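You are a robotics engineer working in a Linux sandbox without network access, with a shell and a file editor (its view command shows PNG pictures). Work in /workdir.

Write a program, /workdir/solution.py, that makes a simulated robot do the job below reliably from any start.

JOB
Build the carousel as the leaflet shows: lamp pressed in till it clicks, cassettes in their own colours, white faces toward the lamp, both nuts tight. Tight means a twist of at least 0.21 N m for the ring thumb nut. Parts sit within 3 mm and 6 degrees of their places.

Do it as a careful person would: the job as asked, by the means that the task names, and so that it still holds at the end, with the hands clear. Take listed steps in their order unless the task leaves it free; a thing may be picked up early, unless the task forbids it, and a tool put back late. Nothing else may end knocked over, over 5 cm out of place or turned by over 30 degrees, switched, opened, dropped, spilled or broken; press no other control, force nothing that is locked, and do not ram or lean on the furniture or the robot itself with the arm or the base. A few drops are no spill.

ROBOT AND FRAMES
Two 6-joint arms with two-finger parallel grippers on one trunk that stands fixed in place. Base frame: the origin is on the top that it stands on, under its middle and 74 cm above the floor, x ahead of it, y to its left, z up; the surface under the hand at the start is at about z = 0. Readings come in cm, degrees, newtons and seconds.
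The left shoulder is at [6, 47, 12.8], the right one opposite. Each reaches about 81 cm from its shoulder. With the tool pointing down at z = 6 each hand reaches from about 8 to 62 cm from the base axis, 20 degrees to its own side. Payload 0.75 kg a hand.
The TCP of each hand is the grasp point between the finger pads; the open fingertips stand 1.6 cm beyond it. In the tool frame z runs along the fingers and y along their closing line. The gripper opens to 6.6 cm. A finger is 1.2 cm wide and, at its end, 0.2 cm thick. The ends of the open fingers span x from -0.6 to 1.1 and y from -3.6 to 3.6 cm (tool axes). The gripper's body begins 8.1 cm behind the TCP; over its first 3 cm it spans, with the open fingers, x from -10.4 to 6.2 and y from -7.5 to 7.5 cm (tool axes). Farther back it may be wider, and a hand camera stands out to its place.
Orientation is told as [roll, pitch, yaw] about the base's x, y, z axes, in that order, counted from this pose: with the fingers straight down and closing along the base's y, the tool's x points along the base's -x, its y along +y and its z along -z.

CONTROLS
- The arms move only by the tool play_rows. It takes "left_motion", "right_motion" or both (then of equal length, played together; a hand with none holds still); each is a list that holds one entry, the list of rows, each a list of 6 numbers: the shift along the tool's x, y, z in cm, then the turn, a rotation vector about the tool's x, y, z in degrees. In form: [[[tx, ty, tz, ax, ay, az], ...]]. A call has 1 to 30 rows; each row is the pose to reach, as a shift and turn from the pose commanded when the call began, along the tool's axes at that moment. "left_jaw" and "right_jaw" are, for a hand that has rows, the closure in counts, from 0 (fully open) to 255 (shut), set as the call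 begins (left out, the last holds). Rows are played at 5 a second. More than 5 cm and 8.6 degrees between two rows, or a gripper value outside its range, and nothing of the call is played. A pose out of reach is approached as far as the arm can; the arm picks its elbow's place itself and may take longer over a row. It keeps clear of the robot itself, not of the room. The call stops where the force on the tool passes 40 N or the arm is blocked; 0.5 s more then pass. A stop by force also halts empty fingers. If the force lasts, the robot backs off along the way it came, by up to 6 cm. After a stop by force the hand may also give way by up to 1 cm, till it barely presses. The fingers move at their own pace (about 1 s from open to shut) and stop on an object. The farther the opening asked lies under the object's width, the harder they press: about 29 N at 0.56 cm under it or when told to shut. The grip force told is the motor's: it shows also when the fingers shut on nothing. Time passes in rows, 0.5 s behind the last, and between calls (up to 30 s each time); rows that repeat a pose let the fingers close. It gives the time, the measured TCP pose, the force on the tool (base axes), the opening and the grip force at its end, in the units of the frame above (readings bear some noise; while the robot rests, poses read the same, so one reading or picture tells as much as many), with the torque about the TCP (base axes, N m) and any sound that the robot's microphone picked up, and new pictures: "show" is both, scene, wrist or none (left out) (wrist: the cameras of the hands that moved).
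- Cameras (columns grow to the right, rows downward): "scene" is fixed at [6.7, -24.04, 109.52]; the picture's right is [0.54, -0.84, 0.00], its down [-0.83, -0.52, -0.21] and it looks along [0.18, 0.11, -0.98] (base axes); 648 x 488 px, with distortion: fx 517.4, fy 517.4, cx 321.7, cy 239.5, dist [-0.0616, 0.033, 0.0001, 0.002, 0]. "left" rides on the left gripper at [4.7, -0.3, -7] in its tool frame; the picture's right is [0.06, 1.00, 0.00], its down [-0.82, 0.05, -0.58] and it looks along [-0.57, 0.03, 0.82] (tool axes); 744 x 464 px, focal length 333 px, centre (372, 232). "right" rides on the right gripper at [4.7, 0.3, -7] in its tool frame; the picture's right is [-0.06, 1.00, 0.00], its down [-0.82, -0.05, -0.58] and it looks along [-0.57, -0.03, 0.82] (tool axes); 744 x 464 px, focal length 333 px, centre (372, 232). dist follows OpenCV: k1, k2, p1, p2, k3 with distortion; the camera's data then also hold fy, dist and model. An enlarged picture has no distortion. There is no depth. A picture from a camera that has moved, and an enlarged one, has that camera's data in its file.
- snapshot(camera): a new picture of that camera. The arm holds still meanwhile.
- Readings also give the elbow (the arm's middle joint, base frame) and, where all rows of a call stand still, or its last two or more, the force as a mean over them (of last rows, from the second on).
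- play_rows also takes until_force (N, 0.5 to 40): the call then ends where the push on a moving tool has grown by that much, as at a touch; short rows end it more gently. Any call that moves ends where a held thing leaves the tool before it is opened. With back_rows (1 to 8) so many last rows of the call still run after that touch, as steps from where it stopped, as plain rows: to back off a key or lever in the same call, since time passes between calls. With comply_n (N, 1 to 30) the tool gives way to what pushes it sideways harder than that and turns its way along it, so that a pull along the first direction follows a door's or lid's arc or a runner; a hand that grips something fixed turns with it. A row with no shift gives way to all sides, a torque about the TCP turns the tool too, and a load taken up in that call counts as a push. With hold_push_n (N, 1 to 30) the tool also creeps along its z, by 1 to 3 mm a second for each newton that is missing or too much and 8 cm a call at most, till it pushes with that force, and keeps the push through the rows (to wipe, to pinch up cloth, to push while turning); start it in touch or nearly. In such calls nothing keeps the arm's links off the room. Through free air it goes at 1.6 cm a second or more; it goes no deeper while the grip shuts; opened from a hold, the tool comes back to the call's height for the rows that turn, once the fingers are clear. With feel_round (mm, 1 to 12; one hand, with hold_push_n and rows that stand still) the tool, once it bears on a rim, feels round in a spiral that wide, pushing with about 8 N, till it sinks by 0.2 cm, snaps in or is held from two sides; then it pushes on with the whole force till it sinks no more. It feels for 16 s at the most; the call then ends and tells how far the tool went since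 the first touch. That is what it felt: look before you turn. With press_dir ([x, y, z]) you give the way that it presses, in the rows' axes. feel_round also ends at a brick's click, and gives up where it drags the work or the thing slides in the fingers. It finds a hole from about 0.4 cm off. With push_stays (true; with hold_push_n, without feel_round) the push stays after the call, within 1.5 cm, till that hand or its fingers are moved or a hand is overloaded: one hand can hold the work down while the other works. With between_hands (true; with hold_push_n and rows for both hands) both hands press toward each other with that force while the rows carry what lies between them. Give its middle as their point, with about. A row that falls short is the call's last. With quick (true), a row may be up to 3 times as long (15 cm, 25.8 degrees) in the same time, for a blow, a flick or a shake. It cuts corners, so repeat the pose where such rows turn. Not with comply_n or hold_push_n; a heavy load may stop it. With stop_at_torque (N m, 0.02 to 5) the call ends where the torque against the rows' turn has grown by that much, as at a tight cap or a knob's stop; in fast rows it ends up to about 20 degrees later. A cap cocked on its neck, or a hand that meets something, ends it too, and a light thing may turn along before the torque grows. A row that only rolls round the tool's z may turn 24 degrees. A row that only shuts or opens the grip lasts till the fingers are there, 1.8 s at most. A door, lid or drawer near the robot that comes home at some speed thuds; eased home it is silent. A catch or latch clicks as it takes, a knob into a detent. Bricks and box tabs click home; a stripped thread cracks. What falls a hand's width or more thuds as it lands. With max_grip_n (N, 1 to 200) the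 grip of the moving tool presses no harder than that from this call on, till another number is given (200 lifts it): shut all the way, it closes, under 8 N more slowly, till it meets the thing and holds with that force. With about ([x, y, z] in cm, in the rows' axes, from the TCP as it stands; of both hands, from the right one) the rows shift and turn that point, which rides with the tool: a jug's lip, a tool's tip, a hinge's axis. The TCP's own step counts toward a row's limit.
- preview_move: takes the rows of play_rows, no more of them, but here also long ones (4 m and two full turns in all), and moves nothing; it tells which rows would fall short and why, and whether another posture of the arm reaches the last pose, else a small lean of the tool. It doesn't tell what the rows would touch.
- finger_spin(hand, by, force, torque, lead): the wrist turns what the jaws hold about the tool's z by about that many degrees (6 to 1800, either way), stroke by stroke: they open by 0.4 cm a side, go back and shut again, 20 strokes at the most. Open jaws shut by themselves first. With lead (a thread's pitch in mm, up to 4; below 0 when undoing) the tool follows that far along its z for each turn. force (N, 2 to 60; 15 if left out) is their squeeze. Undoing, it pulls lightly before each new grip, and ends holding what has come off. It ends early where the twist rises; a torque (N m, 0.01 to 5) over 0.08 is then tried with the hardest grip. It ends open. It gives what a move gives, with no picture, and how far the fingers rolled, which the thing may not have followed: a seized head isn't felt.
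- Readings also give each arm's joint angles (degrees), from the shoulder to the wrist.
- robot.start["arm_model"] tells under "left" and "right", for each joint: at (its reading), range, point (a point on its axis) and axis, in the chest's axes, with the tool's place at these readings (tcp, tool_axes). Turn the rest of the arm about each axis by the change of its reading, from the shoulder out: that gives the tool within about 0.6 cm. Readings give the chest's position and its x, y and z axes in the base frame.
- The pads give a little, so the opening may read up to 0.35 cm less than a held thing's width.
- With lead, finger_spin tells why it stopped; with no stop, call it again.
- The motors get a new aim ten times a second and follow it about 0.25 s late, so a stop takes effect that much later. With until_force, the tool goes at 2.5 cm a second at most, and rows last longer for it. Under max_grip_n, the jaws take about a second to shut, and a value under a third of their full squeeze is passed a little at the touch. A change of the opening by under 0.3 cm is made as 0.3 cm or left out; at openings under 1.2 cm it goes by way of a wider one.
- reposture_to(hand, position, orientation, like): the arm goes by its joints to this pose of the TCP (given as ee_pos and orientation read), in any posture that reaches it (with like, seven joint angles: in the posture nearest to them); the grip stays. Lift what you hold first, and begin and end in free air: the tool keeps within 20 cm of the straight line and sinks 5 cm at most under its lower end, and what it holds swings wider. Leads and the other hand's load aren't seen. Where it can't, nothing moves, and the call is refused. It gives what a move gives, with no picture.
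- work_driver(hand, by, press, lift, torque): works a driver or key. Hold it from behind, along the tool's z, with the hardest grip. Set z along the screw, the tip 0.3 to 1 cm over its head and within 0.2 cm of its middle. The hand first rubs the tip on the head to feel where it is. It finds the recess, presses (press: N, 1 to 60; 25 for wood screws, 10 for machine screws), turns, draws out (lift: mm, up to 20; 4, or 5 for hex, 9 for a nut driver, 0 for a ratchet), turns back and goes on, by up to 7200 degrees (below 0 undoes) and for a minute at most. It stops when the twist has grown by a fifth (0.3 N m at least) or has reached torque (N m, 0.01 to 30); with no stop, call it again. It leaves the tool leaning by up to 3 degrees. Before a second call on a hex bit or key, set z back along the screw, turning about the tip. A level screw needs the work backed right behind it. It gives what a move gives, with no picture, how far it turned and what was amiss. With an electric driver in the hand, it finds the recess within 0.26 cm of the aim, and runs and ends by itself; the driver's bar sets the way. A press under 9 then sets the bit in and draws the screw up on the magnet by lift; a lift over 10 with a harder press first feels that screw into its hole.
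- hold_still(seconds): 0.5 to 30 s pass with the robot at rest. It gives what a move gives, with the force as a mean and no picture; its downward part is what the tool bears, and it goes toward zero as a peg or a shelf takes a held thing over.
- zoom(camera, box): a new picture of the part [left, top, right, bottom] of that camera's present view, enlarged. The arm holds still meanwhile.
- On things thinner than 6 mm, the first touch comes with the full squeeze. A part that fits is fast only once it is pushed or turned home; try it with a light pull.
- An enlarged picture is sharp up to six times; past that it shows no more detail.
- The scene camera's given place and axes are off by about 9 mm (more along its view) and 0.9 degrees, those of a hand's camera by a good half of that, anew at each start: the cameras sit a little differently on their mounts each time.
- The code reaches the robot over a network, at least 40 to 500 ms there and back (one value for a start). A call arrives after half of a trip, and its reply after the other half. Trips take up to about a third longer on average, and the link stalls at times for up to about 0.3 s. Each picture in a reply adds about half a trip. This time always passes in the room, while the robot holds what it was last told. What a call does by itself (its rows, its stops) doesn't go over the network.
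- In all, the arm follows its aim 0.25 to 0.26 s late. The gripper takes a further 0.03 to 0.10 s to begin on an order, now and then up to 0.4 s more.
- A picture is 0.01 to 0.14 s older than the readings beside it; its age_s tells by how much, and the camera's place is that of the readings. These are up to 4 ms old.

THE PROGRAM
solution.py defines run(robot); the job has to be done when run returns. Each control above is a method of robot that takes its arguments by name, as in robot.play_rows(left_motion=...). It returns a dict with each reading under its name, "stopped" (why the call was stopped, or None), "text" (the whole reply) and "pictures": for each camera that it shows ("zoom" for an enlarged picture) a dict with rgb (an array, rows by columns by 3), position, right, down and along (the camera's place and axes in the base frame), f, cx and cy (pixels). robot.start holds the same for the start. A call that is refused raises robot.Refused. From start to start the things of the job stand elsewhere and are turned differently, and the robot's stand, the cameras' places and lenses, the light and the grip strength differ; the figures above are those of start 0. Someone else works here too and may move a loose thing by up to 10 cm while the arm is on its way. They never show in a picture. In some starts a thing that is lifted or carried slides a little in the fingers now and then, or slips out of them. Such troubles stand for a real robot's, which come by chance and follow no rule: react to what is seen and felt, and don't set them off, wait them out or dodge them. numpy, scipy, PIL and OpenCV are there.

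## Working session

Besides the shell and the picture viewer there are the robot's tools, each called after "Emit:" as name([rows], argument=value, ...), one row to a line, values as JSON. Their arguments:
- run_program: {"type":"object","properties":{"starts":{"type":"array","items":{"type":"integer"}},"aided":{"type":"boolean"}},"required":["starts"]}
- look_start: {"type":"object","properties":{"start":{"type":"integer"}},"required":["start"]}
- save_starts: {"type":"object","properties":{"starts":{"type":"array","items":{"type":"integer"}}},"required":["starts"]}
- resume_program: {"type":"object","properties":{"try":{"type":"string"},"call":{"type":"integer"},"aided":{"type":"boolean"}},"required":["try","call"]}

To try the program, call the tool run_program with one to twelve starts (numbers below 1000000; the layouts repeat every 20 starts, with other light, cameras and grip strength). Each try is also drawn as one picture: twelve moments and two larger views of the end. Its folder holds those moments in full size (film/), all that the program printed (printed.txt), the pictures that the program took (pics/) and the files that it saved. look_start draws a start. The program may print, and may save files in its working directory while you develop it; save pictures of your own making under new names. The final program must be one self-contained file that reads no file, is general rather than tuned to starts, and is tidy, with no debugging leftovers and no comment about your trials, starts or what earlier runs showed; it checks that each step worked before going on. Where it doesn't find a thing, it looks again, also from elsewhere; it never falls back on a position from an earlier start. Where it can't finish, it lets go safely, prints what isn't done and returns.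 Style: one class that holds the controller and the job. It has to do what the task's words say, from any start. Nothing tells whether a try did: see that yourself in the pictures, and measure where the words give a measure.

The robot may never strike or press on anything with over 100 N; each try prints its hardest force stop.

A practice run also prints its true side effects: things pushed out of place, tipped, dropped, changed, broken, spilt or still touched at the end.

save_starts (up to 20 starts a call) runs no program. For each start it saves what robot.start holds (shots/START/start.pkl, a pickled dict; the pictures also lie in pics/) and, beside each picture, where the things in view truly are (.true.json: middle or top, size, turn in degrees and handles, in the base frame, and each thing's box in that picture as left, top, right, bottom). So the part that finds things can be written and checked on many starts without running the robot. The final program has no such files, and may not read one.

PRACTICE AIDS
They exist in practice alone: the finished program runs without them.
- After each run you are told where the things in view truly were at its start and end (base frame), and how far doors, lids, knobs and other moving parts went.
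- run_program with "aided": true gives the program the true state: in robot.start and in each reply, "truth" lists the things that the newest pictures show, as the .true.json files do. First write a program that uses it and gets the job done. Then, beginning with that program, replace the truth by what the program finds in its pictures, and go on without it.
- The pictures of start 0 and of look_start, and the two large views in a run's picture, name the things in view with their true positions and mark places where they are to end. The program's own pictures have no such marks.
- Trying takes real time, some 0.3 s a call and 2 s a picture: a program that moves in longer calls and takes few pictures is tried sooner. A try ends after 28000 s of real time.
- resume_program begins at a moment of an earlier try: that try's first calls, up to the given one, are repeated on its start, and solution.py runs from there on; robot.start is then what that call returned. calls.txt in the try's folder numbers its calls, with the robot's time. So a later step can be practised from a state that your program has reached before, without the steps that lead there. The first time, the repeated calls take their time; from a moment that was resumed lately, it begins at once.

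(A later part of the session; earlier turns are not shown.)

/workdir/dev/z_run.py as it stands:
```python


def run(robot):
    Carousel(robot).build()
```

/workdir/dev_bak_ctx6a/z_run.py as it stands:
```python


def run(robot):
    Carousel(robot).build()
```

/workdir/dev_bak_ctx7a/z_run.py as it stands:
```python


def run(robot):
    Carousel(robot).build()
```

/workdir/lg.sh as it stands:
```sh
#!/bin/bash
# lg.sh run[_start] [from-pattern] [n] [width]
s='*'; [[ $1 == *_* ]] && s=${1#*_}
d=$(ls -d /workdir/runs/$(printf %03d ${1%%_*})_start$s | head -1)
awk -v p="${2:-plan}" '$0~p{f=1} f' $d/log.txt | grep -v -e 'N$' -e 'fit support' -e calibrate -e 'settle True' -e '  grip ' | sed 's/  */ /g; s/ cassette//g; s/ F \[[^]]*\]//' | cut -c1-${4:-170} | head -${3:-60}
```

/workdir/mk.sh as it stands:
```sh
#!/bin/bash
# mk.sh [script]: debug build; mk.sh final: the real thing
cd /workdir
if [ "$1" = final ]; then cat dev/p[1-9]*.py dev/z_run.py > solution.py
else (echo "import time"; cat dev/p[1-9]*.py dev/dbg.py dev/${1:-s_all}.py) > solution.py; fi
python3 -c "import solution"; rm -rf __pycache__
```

```bash
cd /workdir && ./mk.sh && wc -l solution.py && ./lg.sh 46_42 . 40 | cut -c1-200
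```

```text
1898 solution.py
 362 500.8 fit inspect v0 filter sleeve 0.75 [-0.23 -0.66 0.17 -0.5 0.5 0.1 ]
 362 500.8 inspect filter sleeve right
 362 500.8 plan filter sleeve right True 0.05 grasp [ 0. 0. 11.] tilt 0.00
 365 503.3 fit take v1 filter sleeve 0.76 [ 0.04 -0. -0.09 0.07 0. -0.04]
 370 509.5 descend right 0.00
 373 513.6 take right filter sleeve True
 373 513.6 resting_place [12.8 1. 0. ] 0.00
 377 518.8 fit see_load v2 filter sleeve 0.77 [ 0.03 0.18 0.01 0.81 -0.38 -0.05]
 377 518.8 load True [-0.25 -0.06 11. ] [-89.48 154.86 -0.08] 4.44
 381 523.2 < play_rows stopped in row 1 (right hand): FORCE; 
 383 525.6 set_down right None
 386 527.8 fit inspect v3 filter sleeve 0.76 [-0.21 -0.24 -0.3 -0.44 0.19 7.11]
 386 527.8 inspect filter sleeve right
 386 527.8 plan filter sleeve right True 0.04 grasp [ 0. 0. 11.] tilt 0.00
 389 530.3 fit take v4 filter sleeve 0.77 [ 0.08 0.09 -0.48 0.16 -0.11 0.36]
 394 535.9 descend right 0.00
 397 540.0 take right filter sleeve True
 400 544.0 fit see_load v5 filter sleeve 0.71 [ 0.09 0.05 0.02 -0.08 -0.37 -0.01]
 400 544.0 load True [-0.2 -0.04 10.92] [-68.25 165.72 0.03] 4.51
 400 544.0 fit see_base v5 base 0.78 [-0.08 0.08 0.02 0.01 0.06 0.23]
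 403 547.7 fit see_base v6 base 0.75 [ 0.05 -0.02 0.02 0.05 0.16 -0.17]
 403 547.7 fit bring_over v6 filter sleeve 0.63 [ 0. -0.02 0.01 -0.08 -0.01 -0. ]
 406 551.2 bring_over filter sleeve True
 407 553.1 descend right 0.00
 407 553.1 lower filter sleeve True
 410 555.5 fit see_base v7 base 0.59 [-0. -0.01 0.01 -0.01 0.04 0.05]
 410 555.5 fit in_place v7 filter sleeve 0.67 [-0.02 -0.01 -0.13 0.03 -0.02 -0.01]
 410 555.5 in_place filter sleeve True
 410 555.5 drop_in filter sleeve True
 410 555.5 insert filter sleeve None
 413 561.7 fit inspect v8 top ring 0.81 [ 0.26 0.46 0.22 0.59 -0.36 -0.31]
 413 561.7 inspect top ring right
 413 561.7 plan top ring right True 0.29 grasp [0. 0. 2.65] tilt 0.00
 416 564.6 fit take v9 top ring 0.80 [-0.07 -0.05 0.03 0.01 0.06 -0.02]
 421 570.2 descend right 0.00
 424 574.1 take right top ring True
 424 574.1 resting_place [17.6 -0.2 0. ] 0.00
 429 585.1 fit see_load v10 top ring 0.74 [-0. 0.03 0.02 0.12 0.07 -0.09]
 429 585.1 load True [-0.13 0.03 2.62] [126.57 127.37 -0.07] 5.77
 432 588.6 settle False [-0.09 -0.11 -0.38 -0.38 0.19 -0.14]
```

Emit:
run_program(starts=[52,53,54,55,56,57,58])

```text
start 52: the program ran to its end; ended at 1086 s after 716 calls; force stops 0; side effects: none; picture: runs/047_start52/film.png
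truly, at the start (base frame, cm): carousel base middle [34.9, -21.5, 7.2], turned 77.0 degrees; red strip cassette middle [36.4, 7.5, 5.5], turned -173.0 degrees; orange strip cassette middle [26.9, -41.5, 5.5], turned -19.0 degrees; yellow strip cassette middle [38.8, 16.8, 5.5], turned 78.0 degrees; green strip cassette middle [44.8, -39.0, 5.5], turned -90.0 degrees; teal strip cassette middle [44.8, -57.0, 5.5], turned -90.0 degrees; blue strip cassette middle [31.9, 15.4, 5.5], turned -94.0 degrees; purple strip cassette middle [44.8, -45.0, 5.5], turned -90.0 degrees; brown strip cassette middle [37.7, -6.0, 5.5], turned 179.0 degrees; filter sleeve middle [37.4, 0.9, 6.1], turned -5.0 degrees; carousel top ring middle [30.8, -59.4, 2.4], turned 67.0 degrees; arc lamp middle [41.8, -0.3, 5.7], turned -94.0 degrees; ring thumb nut middle [25.5, 18.0, 1.4], turned -141.0 degrees; ring thumb nut middle [26.3, 12.3, 1.4], turned -28.0 degrees; lamp tray middle [33.7, 6.2, 1.1], turned -94.0 degrees; light carousel leaflet middle [61.9, -19.4, 13.3], turned -91.0 degrees
truly, at the end (base frame, cm): carousel base middle [34.9, -21.5, 7.2], turned 77.0 degrees; red strip cassette middle [37.8, -28.5, 7.0], turned -156.0 degrees; orange strip cassette middle [41.4, -25.4, 7.0], turned -121.0 degrees; yellow strip cassette middle [42.4, -20.9, 7.0], turned -85.0 degrees; green strip cassette middle [40.6, -16.6, 7.0], turned -49.0 degrees; teal strip cassette middle [31.9, -14.6, 7.0], turned 23.0 degrees; blue strip cassette middle [28.3, -17.6, 7.0], turned 59.0 degrees; purple strip cassette middle [27.3, -22.2, 7.0], turned 95.0 degrees; brown strip cassette middle [29.2, -26.5, 7.0], turned 131.0 degrees; filter sleeve middle [34.8, -21.5, 7.6], turned -60.0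 degrees; carousel top ring middle [34.8, -21.6, 13.4], turned 77.0 degrees; arc lamp middle [34.9, -21.5, 7.2], turned -48.0 degrees; ring thumb nut middle [33.2, -28.9, 13.8], turned 171.0 degrees; ring thumb nut middle [36.6, -14.1, 13.8], turned -118.0 degrees; ring tray middle [35.0, -48.0, 1.1], turned -90.0 degrees; teal test t-shirt middle [50.0, 35.6, 2.8], its own corners (two of the hem, then the upper outer ends) [[56.3, 33.8, 0.2], [53.4, 42.5, 0.2], [50.4, 45.2, 0.1], [54.4, 27.4, 0.1]], the middle of its top edge [40.0, 37.7, 0.2], 20% lying open
The carousel is built.

start 53: the program ran to its end; ended at 1045 s after 664 calls; force stops 0; side effects: none; picture: runs/047_start53/film.png
truly, at the start (base frame, cm): carousel base middle [30.2, -26.1, 7.2], turned -95.0 degrees; red strip cassette middle [34.9, 6.7, 5.5], turned -146.0 degrees; orange strip cassette middle [44.8, -56.0, 5.5], turned -90.0 degrees; yellow strip cassette middle [25.4, -8.8, 5.5], turned 16.0 degrees; green strip cassette middle [26.3, -43.6, 5.5], turned -138.0 degrees; teal strip cassette middle [44.8, -62.0, 5.5], turned -90.0 degrees; blue strip cassette middle [38.8, 11.2, 5.5], turned -4.0 degrees; purple strip cassette middle [44.8, -50.0, 5.5], turned -90.0 degrees; brown strip cassette middle [24.3, 11.4, 5.5], turned 173.0 degrees; filter sleeve middle [37.7, -2.2, 6.1], turned -159.0 degrees; carousel top ring middle [29.3, -61.0, 2.2], turned 89.0 degrees; arc lamp middle [43.5, -5.0, 5.7], turned -90.0 degrees; ring thumb nut middle [45.8, 11.3, 1.4], turned -82.0 degrees; ring thumb nut middle [23.6, -1.5, 1.4], turned -25.0 degrees; light carousel leaflet middle [62.1, -25.1, 13.3], turned -91.0 degrees; lamp tray middle [35.0, 1.0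, 1.1], turned -90.0 degrees
truly, at the end (base frame, cm): carousel base middle [30.2, -26.1, 7.2], turned -95.0 degrees; red strip cassette middle [26.3, -19.6, 7.0], turned 31.0 degrees; orange strip cassette middle [23.2, -23.1, 7.0], turned 67.0 degrees; yellow strip cassette middle [22.8, -27.8, 7.0], turned 102.0 degrees; green strip cassette middle [25.2, -31.9, 7.0], turned 139.0 degrees; teal strip cassette middle [34.1, -32.7, 7.0], turned -149.0 degrees; purple strip cassette middle [37.6, -24.4, 7.0], turned -78.0 degrees; brown strip cassette middle [35.2, -20.4, 7.0], turned -42.0 degrees; filter sleeve middle [30.2, -26.2, 7.6], turned -180.0 degrees; carousel top ring middle [30.3, -26.1, 13.4], turned 85.0 degrees; arc lamp middle [30.2, -26.1, 7.2], turned -110.0 degrees; ring thumb nut middle [30.9, -18.6, 13.8], turned -137.0 degrees; ring thumb nut middle [29.5, -33.7, 13.8], turned -5.0 degrees; ring tray middle [35.0, -53.0, 1.1], turned -90.0 degrees; teal test t-shirt middle [50.0, 30.6, 2.8], its own corners (two of the hem, then the upper outer ends) [[56.3, 28.8, 0.2], [53.4, 37.5, 0.2], [50.4, 40.2, 0.1], [54.4, 22.4, 0.1]], the middle of its top edge [40.0, 32.7, 0.2], 20% lying open; black coupling middle [51.5, -52.3, 0.9], turned 148.0 degrees
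The carousel is built.

start 54: the program ran to its end; ended at 1391 s after 813 calls; force stops 0; side effects: none; picture: runs/047_start54/film.png
truly, at the start (base frame, cm): carousel base middle [39.1, -15.6, 7.2], turned -97.0 degrees; red strip cassette middle [39.0, 1.3, 5.5], turned 109.0 degrees; orange strip cassette middle [44.8, -46.0, 5.5], turned -90.0 degrees; yellow strip cassette middle [28.6, 21.7, 5.5], turned -136.0 degrees; green strip cassette middle [44.8, -34.0, 5.5], turned -90.0 degrees; teal strip cassette middle [44.8, -52.0, 5.5], turned -90.0 degrees; blue strip cassette middle [38.6, 22.0, 5.5], turned 168.0 degrees; purple strip cassette middle [47.7, -39.4, 5.5], turned -62.0 degrees; brown strip cassette middle [37.4, 14.6, 5.5], turned -104.0 degrees; filter sleeve middle [26.1, 6.5, 6.1], turned 70.0 degrees; carousel top ring middle [29.0, -40.7, 2.2], turned 21.0 degrees; arc lamp middle [44.4, 5.4, 5.7], turned -87.0 degrees; ring thumb nut middle [46.5, 21.9, 1.4], turned 83.0 degrees; ring thumb nut middle [37.4, 7.9, 1.4], turned 81.0 degrees; lamp tray middle [35.6, 11.0, 1.1], turned -87.0 degrees; light carousel leaflet middle [62.0, -16.0, 13.3], turned -90.0 degrees
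truly, at the end (base frame, cm): carousel base middle [39.1, -15.6, 7.2], turned -97.0 degrees; red strip cassette middle [35.4, -8.9, 7.0], turned 28.0 degrees; orange strip cassette middle [32.3, -12.3, 7.0], turned 64.0 degrees; yellow strip cassette middle [31.6, -16.9, 7.0], turned 101.0 degrees; green strip cassette middle [33.9, -21.1, 7.0], turned 137.0 degrees; teal strip cassette middle [42.7, -22.2, 7.0], turned -151.0 degrees; blue strip cassette middle [45.9, -18.8, 7.0], turned -115.0 degrees; purple strip cassette middle [46.6, -14.1, 7.0], turned -79.0 degrees; brown strip cassette middle [44.4, -10.0, 7.0], turned -44.0 degrees; filter sleeve middle [39.2, -15.6, 7.6], turned 47.0 degrees; carousel top ring middle [39.1, -15.5, 13.4], turned 83.0 degrees; arc lamp middle [39.1, -15.6, 7.2], turned -95.0 degrees; ring thumb nut middle [40.1, -8.0, 13.8], turned -74.0 degrees; ring thumb nut middle [38.1, -23.1, 13.8], turned -7.0 degrees; ring tray middle [35.0, -43.0, 1.1], turned -90.0 degrees; teal test t-shirt middle [50.0, 40.6, 2.8], its own corners (two of the hem, then the upper outer ends) [[56.3, 38.8, 0.2], [53.4, 47.5, 0.2], [50.4, 50.2, 0.1], [54.4, 32.4, 0.1]], the middle of its top edge [40.0, 42.7, 0.2], 20% lying open
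The carousel is built.

start 55: the program ran to its end; ended at 1188 s after 693 calls; force stops 0; side effects: none; picture: runs/047_start55/film.png
truly, at the start (base frame, cm): carousel base middle [30.1, -21.1, 7.2], turned -91.0 degrees; red strip cassette middle [23.5, -5.0, 5.5], turned -141.0 degrees; orange strip cassette middle [47.9, -57.4, 5.5], turned 103.0 degrees; yellow strip cassette middle [38.1, -4.2, 5.5], turned -63.0 degrees; green strip cassette middle [47.8, -43.0, 5.5], turned 72.0 degrees; teal strip cassette middle [44.8, -57.0, 5.5], turned -90.0 degrees; blue strip cassette middle [30.0, -5.6, 5.5], turned -2.0 degrees; purple strip cassette middle [48.1, -48.9, 5.5], turned 100.0 degrees; brown strip cassette middle [21.8, 5.9, 5.5], turned -98.0 degrees; filter sleeve middle [40.8, 16.3, 6.1], turned 108.0 degrees; carousel top ring middle [30.4, -45.8, 2.4], turned 168.0 degrees; arc lamp middle [43.5, 0.0, 5.7], turned -90.0 degrees; ring thumb nut middle [36.7, 2.0, 1.4], turned 77.0 degrees; ring thumb nut middle [28.9, 10.8, 1.4], turned 19.0 degrees; lamp tray middle [35.0, 6.0, 1.1], turned -90.0 degrees; light carousel leaflet middle [62.1, -15.2, 13.3], turned -87.0 degrees
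truly, at the end (base frame, cm): carousel base middle [30.1, -21.2, 7.2], turned -91.0 degrees; red strip cassette middle [25.7, -14.9, 7.0], turned 35.0 degrees; orange strip cassette middle [22.9, -18.7, 7.0], turned 71.0 degrees; yellow strip cassette middle [22.8, -23.4, 7.0], turned 107.0 degrees; green strip cassette middle [25.5, -27.2, 7.0], turned 143.0 degrees; teal strip cassette middle [34.5, -27.3, 7.0], turned -145.0 degrees; blue strip cassette middle [37.3, -23.6, 7.0], turned -109.0 degrees; purple strip cassette middle [37.3, -18.9, 7.0], turned -73.0 degrees; brown strip cassette middle [34.7, -15.1, 7.0], turned -37.0 degrees; filter sleeve middle [30.1, -21.2, 7.6], turned 163.0 degrees; carousel top ring middle [30.0, -21.2, 13.4], turned 89.0 degrees; arc lamp middle [30.1, -21.2, 7.2], turned -91.0 degrees; ring thumb nut middle [30.0, -28.8, 13.8], turned -20.0 degrees; ring thumb nut middle [30.2, -13.6, 13.8], turned -61.0 degrees; ring tray middle [35.0, -48.0, 1.1], turned -90.0 degrees; teal test t-shirt middle [50.0, 35.6, 2.8], its own corners (two of the hem, then the upper outer ends) [[56.3, 33.8, 0.2], [53.4, 42.5, 0.2], [50.4, 45.2, 0.1], [54.4, 27.4, 0.1]], the middle of its top edge [40.0, 37.7, 0.2], 20% lying open
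The carousel is built.

start 56: the program ran to its end; ended at 1145 s after 660 calls; force stops 0; side effects: none; picture: runs/047_start56/film.png
truly, at the start (base frame, cm): carousel base middle [26.5, -20.3, 7.2], turned 96.0 degrees; red strip cassette middle [28.9, -4.7, 5.5], turned 119.0 degrees; orange strip cassette middle [44.8, -51.0, 5.5], turned -90.0 degrees; yellow strip cassette middle [23.6, -4.2, 5.5], turned -32.0 degrees; green strip cassette middle [44.8, -39.0, 5.5], turned -90.0 degrees; teal strip cassette middle [48.2, -58.6, 5.5], turned -96.0 degrees; blue strip cassette middle [37.2, -1.4, 5.5], turned -154.0 degrees; purple strip cassette middle [44.8, -45.0, 5.5], turned -90.0 degrees; brown strip cassette middle [37.7, 8.9, 5.5], turned 89.0 degrees; filter sleeve middle [45.6, 15.2, 6.1], turned 149.0 degrees; carousel top ring middle [28.7, -56.4, 2.5], turned 32.0 degrees; arc lamp middle [43.5, 0.0, 5.7], turned -90.0 degrees; ring thumb nut middle [28.5, 14.1, 1.4], turned 86.0 degrees; ring thumb nut middle [22.8, 4.5, 1.4], turned -52.0 degrees; lamp tray middle [35.0, 6.0, 1.1], turned -90.0 degrees; teal test t-shirt middle [50.0, 35.6, 2.8], its own corners (two of the hem, then the upper outer ends) [[56.3, 33.8, 0.2], [53.4, 42.5, 0.2], [50.4, 45.2, 0.1], [54.4, 27.4, 0.1]], the middle of its top edge [40.0, 37.7, 0.2], 20% lying open
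truly, at the end (base frame, cm): carousel base middle [26.5, -20.5, 7.2], turned 95.0 degrees; red strip cassette middle [31.4, -26.2, 7.0], turned -139.0 degrees; orange strip cassette middle [33.9, -22.1, 7.0], turned -103.0 degrees; yellow strip cassette middle [33.5, -17.6, 7.0], turned -68.0 degrees; green strip cassette middle [30.3, -13.9, 7.0], turned -31.0 degrees; teal strip cassette middle [21.4, -14.7, 7.0], turned 41.0 degrees; blue strip cassette middle [19.1, -18.7, 7.0], turned 77.0 degrees; purple strip cassette middle [19.5, -23.3, 7.0], turned 113.0 degrees; brown strip cassette middle [22.6, -26.9, 7.0], turned 149.0 degrees; filter sleeve middle [26.5, -20.5, 7.6], turned 95.0 degrees; carousel top ring middle [26.4, -20.6, 13.4], turned 95.0 degrees; arc lamp middle [26.5, -20.5, 7.2], turned -84.0 degrees; ring thumb nut middle [27.1, -28.0, 13.8], turned 1.0 degrees; ring thumb nut middle [25.8, -12.9, 13.8], turned -55.0 degrees; ring tray middle [34.9, -48.0, 1.1], turned -90.0 degrees; teal test t-shirt middle [50.0, 35.6, 2.8], its own corners (two of the hem, then the upper outer ends) [[56.3, 33.8, 0.2], [53.4, 42.5, 0.2], [50.4, 45.2, 0.1], [54.4, 27.4, 0.1]], the middle of its top edge [40.0, 37.7, 0.2], 20% lying open
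The carousel is built.

start 57: the program ran to its end; ended at 1045 s after 687 calls; force stops 0; side effects: none; picture: runs/047_start57/film.png
truly, at the start (base frame, cm): carousel base middle [22.2, -17.8, 7.2], turned 93.0 degrees; red strip cassette middle [32.5, 2.0, 5.5], turned -90.0 degrees; orange strip cassette middle [46.5, -47.5, 5.5], turned 95.0 degrees; yellow strip cassette middle [37.7, 0.4, 5.5], turned 138.0 degrees; green strip cassette middle [44.8, -34.0, 5.5], turned -90.0 degrees; teal strip cassette middle [44.8, -52.0, 5.5], turned -90.0 degrees; blue strip cassette middle [28.8, 0.4, 5.5], turned -26.0 degrees; purple strip cassette middle [44.8, -40.0, 5.5], turned -90.0 degrees; brown strip cassette middle [38.2, 10.6, 5.5], turned -166.0 degrees; filter sleeve middle [39.2, 18.8, 6.1], turned -32.0 degrees; carousel top ring middle [30.5, -43.0, 2.5], turned -90.0 degrees; arc lamp middle [43.5, 5.0, 5.7], turned -90.0 degrees; ring thumb nut middle [18.0, 23.6, 0.9], turned 65.0 degrees; ring thumb nut middle [22.3, 16.3, 1.4], turned -25.0 degrees; lamp tray middle [35.0, 11.0, 1.1], turned -90.0 degrees; light carousel leaflet middle [62.5, -15.1, 13.3], turned -93.0 degrees
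truly, at the end (base frame, cm): carousel base middle [22.2, -17.8, 7.2], turned 93.0 degrees; red strip cassette middle [26.9, -23.7, 7.0], turned -141.0 degrees; orange strip cassette middle [29.5, -19.8, 7.0], turned -105.0 degrees; yellow strip cassette middle [29.3, -15.0, 7.0], turned -69.0 degrees; green strip cassette middle [26.4, -11.5, 7.0], turned -33.0 degrees; teal strip cassette middle [17.5, -11.9, 7.0], turned 39.0 degrees; blue strip cassette middle [14.9, -15.9, 7.0], turned 75.0 degrees; purple strip cassette middle [15.1, -20.6, 7.0], turned 111.0 degrees; brown strip cassette middle [18.0, -24.2, 7.0], turned 147.0 degrees; filter sleeve middle [22.1, -17.9, 7.6], turned -75.0 degrees; carousel top ring middle [22.2, -17.8, 13.4], turned -87.0 degrees; arc lamp middle [22.2, -17.8, 7.2], turned -86.0 degrees; ring thumb nut middle [22.6, -25.4, 13.8], turned 1.0 degrees; ring thumb nut middle [21.8, -10.2, 13.8], turned -116.0 degrees; ring tray middle [35.0, -43.0, 1.1], turned -90.0 degrees; teal test t-shirt middle [50.0, 40.6, 2.8], its own corners (two of the hem, then the upper outer ends) [[56.3, 38.8, 0.2], [53.4, 47.5, 0.2], [50.4, 50.2, 0.1], [54.4, 32.4, 0.1]], the middle of its top edge [40.0, 42.7, 0.2], 20% lying open
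The carousel is built.

start 58: the program ran to its end; ended at 1077 s after 652 calls; force stops 0; side effects: none; picture: runs/047_start58/film.png
truly, at the start (base frame, cm): carousel base middle [26.3, -27.7, 7.2], turned -1.0 degrees; red strip cassette middle [29.3, 7.6, 5.5], turned 59.0 degrees; orange strip cassette middle [44.8, -56.0, 5.5], turned -90.0 degrees; yellow strip cassette middle [20.3, 2.7, 5.0], turned -91.0 degrees; green strip cassette middle [44.8, -44.0, 5.5], turned -90.0 degrees; teal strip cassette middle [50.3, -43.0, 5.0], turned 87.0 degrees; blue strip cassette middle [30.2, 12.4, 5.5], turned -51.0 degrees; purple strip cassette middle [48.1, -51.6, 5.5], turned 99.0 degrees; brown strip cassette middle [36.4, -7.2, 5.5], turned 52.0 degrees; filter sleeve middle [38.0, 8.1, 6.1], turned -40.0 degrees; carousel top ring middle [30.7, -58.9, 2.3], turned 75.0 degrees; arc lamp middle [43.9, -4.5, 5.7], turned -92.0 degrees; ring thumb nut middle [26.2, 2.8, 1.4], turned -116.0 degrees; ring thumb nut middle [26.9, -5.7, 1.4], turned -58.0 degrees; lamp tray middle [35.6, 1.9, 1.1], turned -92.0 degrees; light carousel leaflet middle [62.0, -26.0, 13.3], turned -90.0 degrees
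truly, at the end (base frame, cm): carousel base middle [26.3, -27.7, 7.2], turned -1.0 degrees; red strip cassette middle [20.2, -32.1, 7.0], turned 124.0 degrees; orange strip cassette middle [23.8, -34.8, 7.0], turned 161.0 degrees; yellow strip cassette middle [28.5, -34.9, 7.0], turned -163.0 degrees; green strip cassette middle [32.4, -32.3, 7.0], turned -127.0 degrees; teal strip cassette middle [32.5, -23.3, 7.0], turned -55.0 degrees; blue strip cassette middle [28.8, -20.5, 7.0], turned -20.0 degrees; purple strip cassette middle [24.2, -20.4, 7.0], turned 17.0 degrees; brown strip cassette middle [20.3, -23.1, 7.0], turned 53.0 degrees; filter sleeve middle [26.3, -27.6, 7.6], turned -101.0 degrees; carousel top ring middle [26.4, -27.7, 13.4], turned 179.0 degrees; arc lamp middle [26.3, -27.7, 7.2], turned -93.0 degrees; ring thumb nut middle [18.7, -27.5, 13.8], turned -130.0 degrees; ring thumb nut middle [33.9, -27.8, 13.8], turned -105.0 degrees; ring tray middle [35.0, -53.0, 1.1], turned -90.0 degrees; teal test t-shirt middle [50.0, 30.6, 2.8], its own corners (two of the hem, then the upper outer ends) [[56.3, 28.8, 0.2], [53.4, 37.5, 0.2], [50.4, 40.2, 0.1], [54.4, 22.4, 0.1]], the middle of its top edge [40.0, 32.7, 0.2], 20% lying open
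The carousel is built.
```

```bash
cd /workdir; grep TWIST runs/047*/log.txt | cut -c1-160; python3 an.py 47 | cut -c1-170 | head -70
```

```text
runs/047_start52/log.txt: 600  893.2    TWIST 0.28 [-0.07, 0.22, -0.26] [1.0, 0.7, 1.8]
runs/047_start52/log.txt: 711 1075.4    TWIST 0.28 [0.07, -0.26, -0.33] [-2.4, -0.1, 0.0]
runs/047_start53/log.txt: 539  830.6    TWIST 0.28 [0.16, -0.09, -0.39] [-1.5, 0.1, -0.2]
runs/047_start53/log.txt: 660 1037.9    TWIST 0.28 [0.0, -0.04, -0.13] [-0.4, 0.3, -0.1]
runs/047_start54/log.txt: 691 1170.1    TWIST 0.28 [-0.08, -0.15, -0.07] [0.8, 1.3, 1.8]
runs/047_start54/log.txt: 808 1380.6    TWIST 0.28 [0.03, 0.06, -0.37] [0.3, 1.0, 1.1]
runs/047_start55/log.txt: 573  963.8    TWIST 0.28 [-0.27, -0.14, -0.2] [-1.3, -0.1, -0.5]
runs/047_start55/log.txt: 689 1179.3    TWIST 0.28 [-0.18, 0.27, -0.18] [1.3, 2.3, 2.6]
runs/047_start56/log.txt: 544  930.9    TWIST 0.28 [-0.03, 0.16, -0.31] [0.6, 0.6, 0.6]
runs/047_start56/log.txt: 655 1134.0    TWIST 0.28 [0.11, -0.2, -0.25] [-1.2, -0.4, -1.2]
runs/047_start57/log.txt: 576  860.2    TWIST 0.28 [-0.2, 0.22, -0.13] [0.8, 3.3, 5.2]
runs/047_start57/log.txt: 683 1036.8    TWIST 0.28 [0.03, -0.24, -0.16] [0.0, 0.3, -0.8]
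runs/047_start58/log.txt: 560  904.1    TWIST 0.28 [-0.21, 0.36, -0.17] [2.6, 0.9, 3.4]
runs/047_start58/log.txt: 648 1070.1    TWIST 0.28 [-0.12, 0.32, -0.28] [0.6, 2.1, 0.8]
== 047_start52  716 1085.7 real 638.17 MB 330 1
   282 fit see_load v61 yellow 0.87 [0.0 -0.1 -0.5 0.2 -0.2 0.1]
== 047_start53  664 1045.3 real 629.70 MB 328 0
== 047_start54  813 1391.0 real 781.68 MB 338 8
   47 locate second nut False [46.79 22.13 0.46] 7.00 0.13
   534 fit take v99 first nut 0.09 [-1.8 -0.7 0.1 0.0 -0.1 -6.1]
   534 take left first nut False
   537 fit inspect v100 first nut 0.00 [-0.0 -0.0 -0.0 -0.0 0.0 0.5]
   537 fit inspect v100 first nut 0.00 [-0.1 -0.2 0.1 0.4 -0.4 0.6]
   537 inspect first nut False
   554 locate first nut False [42.43 11.86 0.32] 62.15 0.09
   568 search first nut None
== 047_start55  693 1188.2 real 685.82 MB 333 3
   346 < play_rows stopped in row 5 (left hand): the held thing left the tool; the commanded pose is now the measured one
   367 search filter sleeve None
   436 fit see_load v93 top ring 0.72 [0.1 0.0 -0.7 0.2 -0.3 0.3]
== 047_start56  660 1145.1 real 649.87 MB 327 10
   49 locate second nut False [28.76 13.8 0.62] 13.40 0.32
   84 fit inspect v25 brown 0.48 [1.6 -1.4 -0.7 -6.7 -7.3 -2.1]
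   424 fit see_load v86 top ring 0.68 [-0.0 0.0 -0.6 0.2 -0.1 0.6]
   437 fit see_base v88 base 0.43 [-0.1 0.0 0.0 -0.0 0.1 -0.0]
   442 fit take v90 first nut 0.09 [-1.4 -0.0 -0.0 -0.0 -0.1 -1.8]
   442 take right first nut False
   445 fit inspect v91 first nut 0.00 [-0.4 0.2 -0.0 -0.0 -0.0 -0.8]
   445 fit inspect v91 first nut 0.00 [-0.1 0.4 0.7 1.2 -0.8 -2.8]
   445 inspect first nut False
   463 search first nut None
== 047_start57  687 1044.6 real 624.14 MB 328 0
== 047_start58  652 1077.3 real 659.31 MB 330 1
   475 fit see_base v91 base 0.41 [-0.0 -0.0 0.1 -0.1 -0.1 0.0]
```

View /workdir/runs/047_start53/film.png

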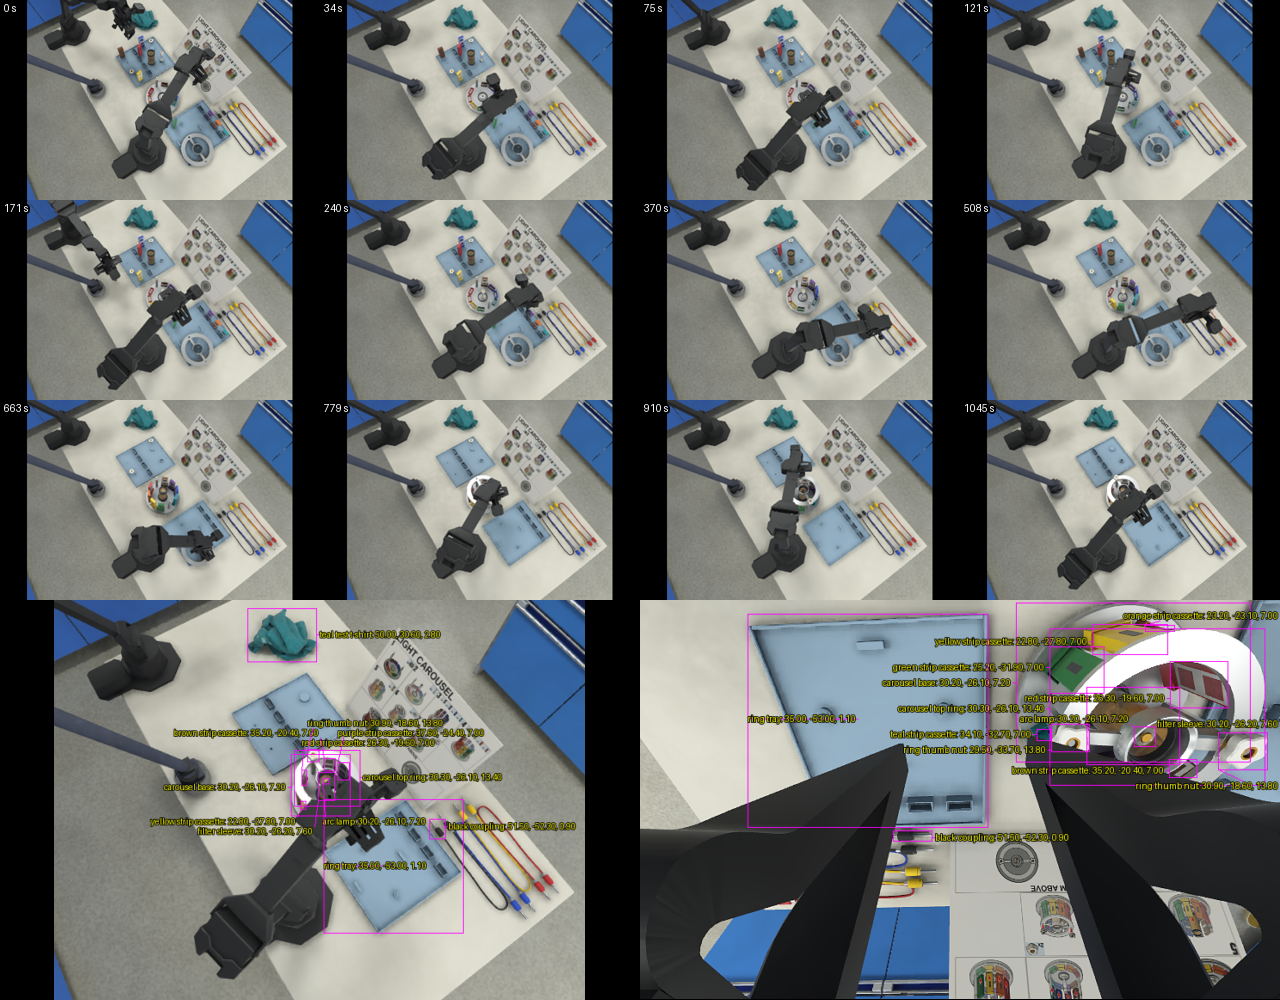

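```bash
cd /workdir && grep -n "def screw" -A150 dev/p7_job.py | head -230
```

```text
478:    def screw_on(self, nut, goal):
479-        """Start a nut on its stud, run it down with a light grip, and tighten it slowly with a firm one."""
480-        arm = self.right
481-        for below in (0, 0.3, 0.6, 0.8):
482-            if self.height(tool_pose(arm) @ arm.grip) > STUD_TOP - 0.4:
483-                self.move(arm, self.over(goal, STUD_TOP - below))
484-        if self.height(tool_pose(arm) @ arm.grip) > STUD_TOP - 0.2 or not self.holds(arm):
485-            return False
486-        self.roll(arm, max(10, STROKE - arm.q[5]), 12, stop_at_torque=TIGHT)
487-        place = self.base.pose @ shift(z=0.7) @ goal
488-        yaw = heading((tool_pose(arm) @ arm.grip)[:3, 0]) - heading(place[:3, 0])
489-        arm.load, nut.pose, tight = None, place @ turn(z=yaw), False
490-        for _ in range(30):
491-            if not self.regrip(nut):
492-                nut.pose = None
493-                break
494-            start, seating = arm.q[5], self.height(nut.pose) < goal[2, 3] + 0.19
495-            self.grip(arm, 0, max_grip_n=200 if seating else 6)
496-            if abs(arm.width - nut.width) > 0.4:
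497-                continue
498-            if seating:
499-                tight = not self.roll(arm, 120, 4, stop_at_torque=TIGHT)
500-            else:
501-                self.roll(arm, 2 * STROKE, stop_at_torque=0.15)
502-            nut.pose = nut.pose @ turn(z=start - arm.q[5])
503-            if tight:
504-                break
505-        self.withdraw(arm, nut.width + 1.1)
506-        if not tight and nut.pose is not None:
507-            raise Trouble(f"the {nut.name} could not be tightened")
508-        return tight
509-
510-    def insert(self, thing):
511-        """Fetch a part and put it in, trying again, at times with a new grip, until it is seen or felt to be home."""
512-        arm = self.right
513-        put_in = self.press_in if thing is self.lamp else self.screw_on if thing in self.nuts else self.drop_in
514-        for attempt in range(10):
515-            if not self.holds(arm):
516-                self.fetch(thing)
517-            goal, cost = self.best_goal(arm, thing, arm.grip, thing.goals)
518-            if cost < np.inf and self.bring_over(thing, goal) and put_in(thing, goal):
519-                thing.seat, thing.pose = goal, self.base.pose @ goal
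520-                return
521-            if self.holds(arm) and (cost == np.inf or attempt % 3 == 2):
522-                self.set_down(arm)
523-        raise Trouble(f"the {thing.name} would not go in")
524-
525-    # ------------------------------------------------------------ the job
526-
527-    def clear_hands(self):
528-        """Put down whatever the hands hold and take them out of the way."""
529-        for arm in self.arms:
530-            try:
531-                if self.holds(arm):
532-                    self.set_down(arm)
533-                self.park(arm)
534-            except (Trouble, self.robot.Refused) as trouble:
535-                print(f"The {arm.name} hand could not be cleared: {trouble}.")
536-
537-    def build(self):
538-        """Put the parts in, in the leaflet's order; whatever goes wrong, the hands end empty and clear."""
539-        try:
540-            self.survey()
541-            for part in self.parts:
542-                self.insert(part)
543-            print("The carousel is built.")
544-        except Exception as trouble:
545-            missing = ", ".join(part.name for part in self.parts if part.seat is None)
546-            print(f"Stopped, because {trouble}. Not done: {missing}.")
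547-        self.clear_hands()
```

```bash
cd /workdir; grep -n "TWIST" -B14 -A6 runs/047_start54/log.txt | cut -c1-220 | head -50
```

```text
491- 676 1131.7    fit regrip v128 first nut 0.67 [-0.02 -0.01 -0.03 -0.14 -0.1   1.37]
492- 677 1133.6 regrip first nut True F [-7.9 -5.6 -3.7]
493- 678 1134.9    grip 0 -> 3.03
494- 680 1142.9    grip 4.05 -> 4.05
495- 682 1145.0    fit see_base v129 top ring 0.67 [ 0.01  0.02  0.02 -0.   -0.09 -0.19]
496- 682 1145.0    fit regrip v129 first nut 0.67 [ 0.02  0.01 -0.05  0.08  0.18  0.39]
497- 683 1146.9 regrip first nut True F [9.7 6.5 2.5]
498- 684 1148.1    grip 0 -> 2.92
499- 686 1156.2    grip 4.05 -> 4.01
500- 688 1158.5    fit see_base v130 top ring 0.68 [-0.02 -0.02 -0.06 -0.33  0.04  0.22]
501- 688 1158.5    fit regrip v130 first nut 0.65 [ 0.   -0.   -0.01  0.27  0.03 -1.14]
502- 689 1160.5 regrip first nut True F [-5.8 -4.5 -1.2]
503- 690 1161.7    grip 0 -> 2.96
504- 691 1170.1    < play_rows stopped in row 30 (right hand): the torque grew by the amount asked; the commanded pose is now the measured one
505: 691 1170.1    TWIST 0.28 [-0.08, -0.15, -0.07] [0.8, 1.3, 1.8]
506- 692 1171.3    grip 4.05 -> 4.01
507- 693 1172.9 screw_on first nut True F [ 0.2  0.1 -5.7]
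508- 693 1172.9 insert first nut None F [ 0.2  0.1 -5.7]
509- 693 1172.9 CHECKPOINT
510- 695 1175.8    fit inspect v131 second nut 0.49 [-0.14 -0.02  0.48 -0.26 -0.37  2.64]
511- 695 1175.8    fit inspect v131 second nut 0.58 [ 0.1  -0.07  0.36 -4.28 -6.22  0.18]
--
575- 793 1343.3    fit regrip v144 second nut 0.66 [ 0.02 -0.   -0.09 -0.05  0.09 -1.15]
576- 794 1345.3 regrip second nut True F [-11.6 -11.8  -4. ]
577- 795 1346.7    grip 0 -> 2.89
578- 797 1354.8    grip 4.05 -> 4.01
579- 799 1356.8    fit see_base v145 top ring 0.71 [-0.02  0.02 -0.   -0.05 -0.06 -0.19]
580- 799 1356.8    fit regrip v145 second nut 0.69 [-0.01  0.   -0.03 -0.21 -0.    0.56]
581- 800 1358.8 regrip second nut True F [12.2 13.4  2.6]
582- 801 1360.0    grip 0 -> 2.96
583- 803 1368.1    grip 4.05 -> 4.05
584- 805 1370.2    fit see_base v146 top ring 0.70 [ 0.02 -0.01 -0.01  0.01 -0.03  0.01]
585- 805 1370.2    fit regrip v146 second nut 0.67 [-0.01  0.   -0.04  0.47  0.08  1.21]
586- 806 1372.2 regrip second nut True F [3.1 3.5 3.8]
587- 807 1373.4    grip 0 -> 3.03
588- 808 1380.6    < play_rows stopped in row 24 (right hand): the torque grew by the amount asked; the commanded pose is now the measured one
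589: 808 1380.6    TWIST 0.28 [0.03, 0.06, -0.37] [0.3, 1.0, 1.1]
590- 809 1382.0    grip 4.05 -> 4.01
591- 810 1383.7 screw_on second nut True F [-12.5 -13.8  -7. ]
592- 810 1383.7 insert second nut None F [-12.5 -13.8  -7. ]
593- 813 1391.0 real 781.68 MB 338
```

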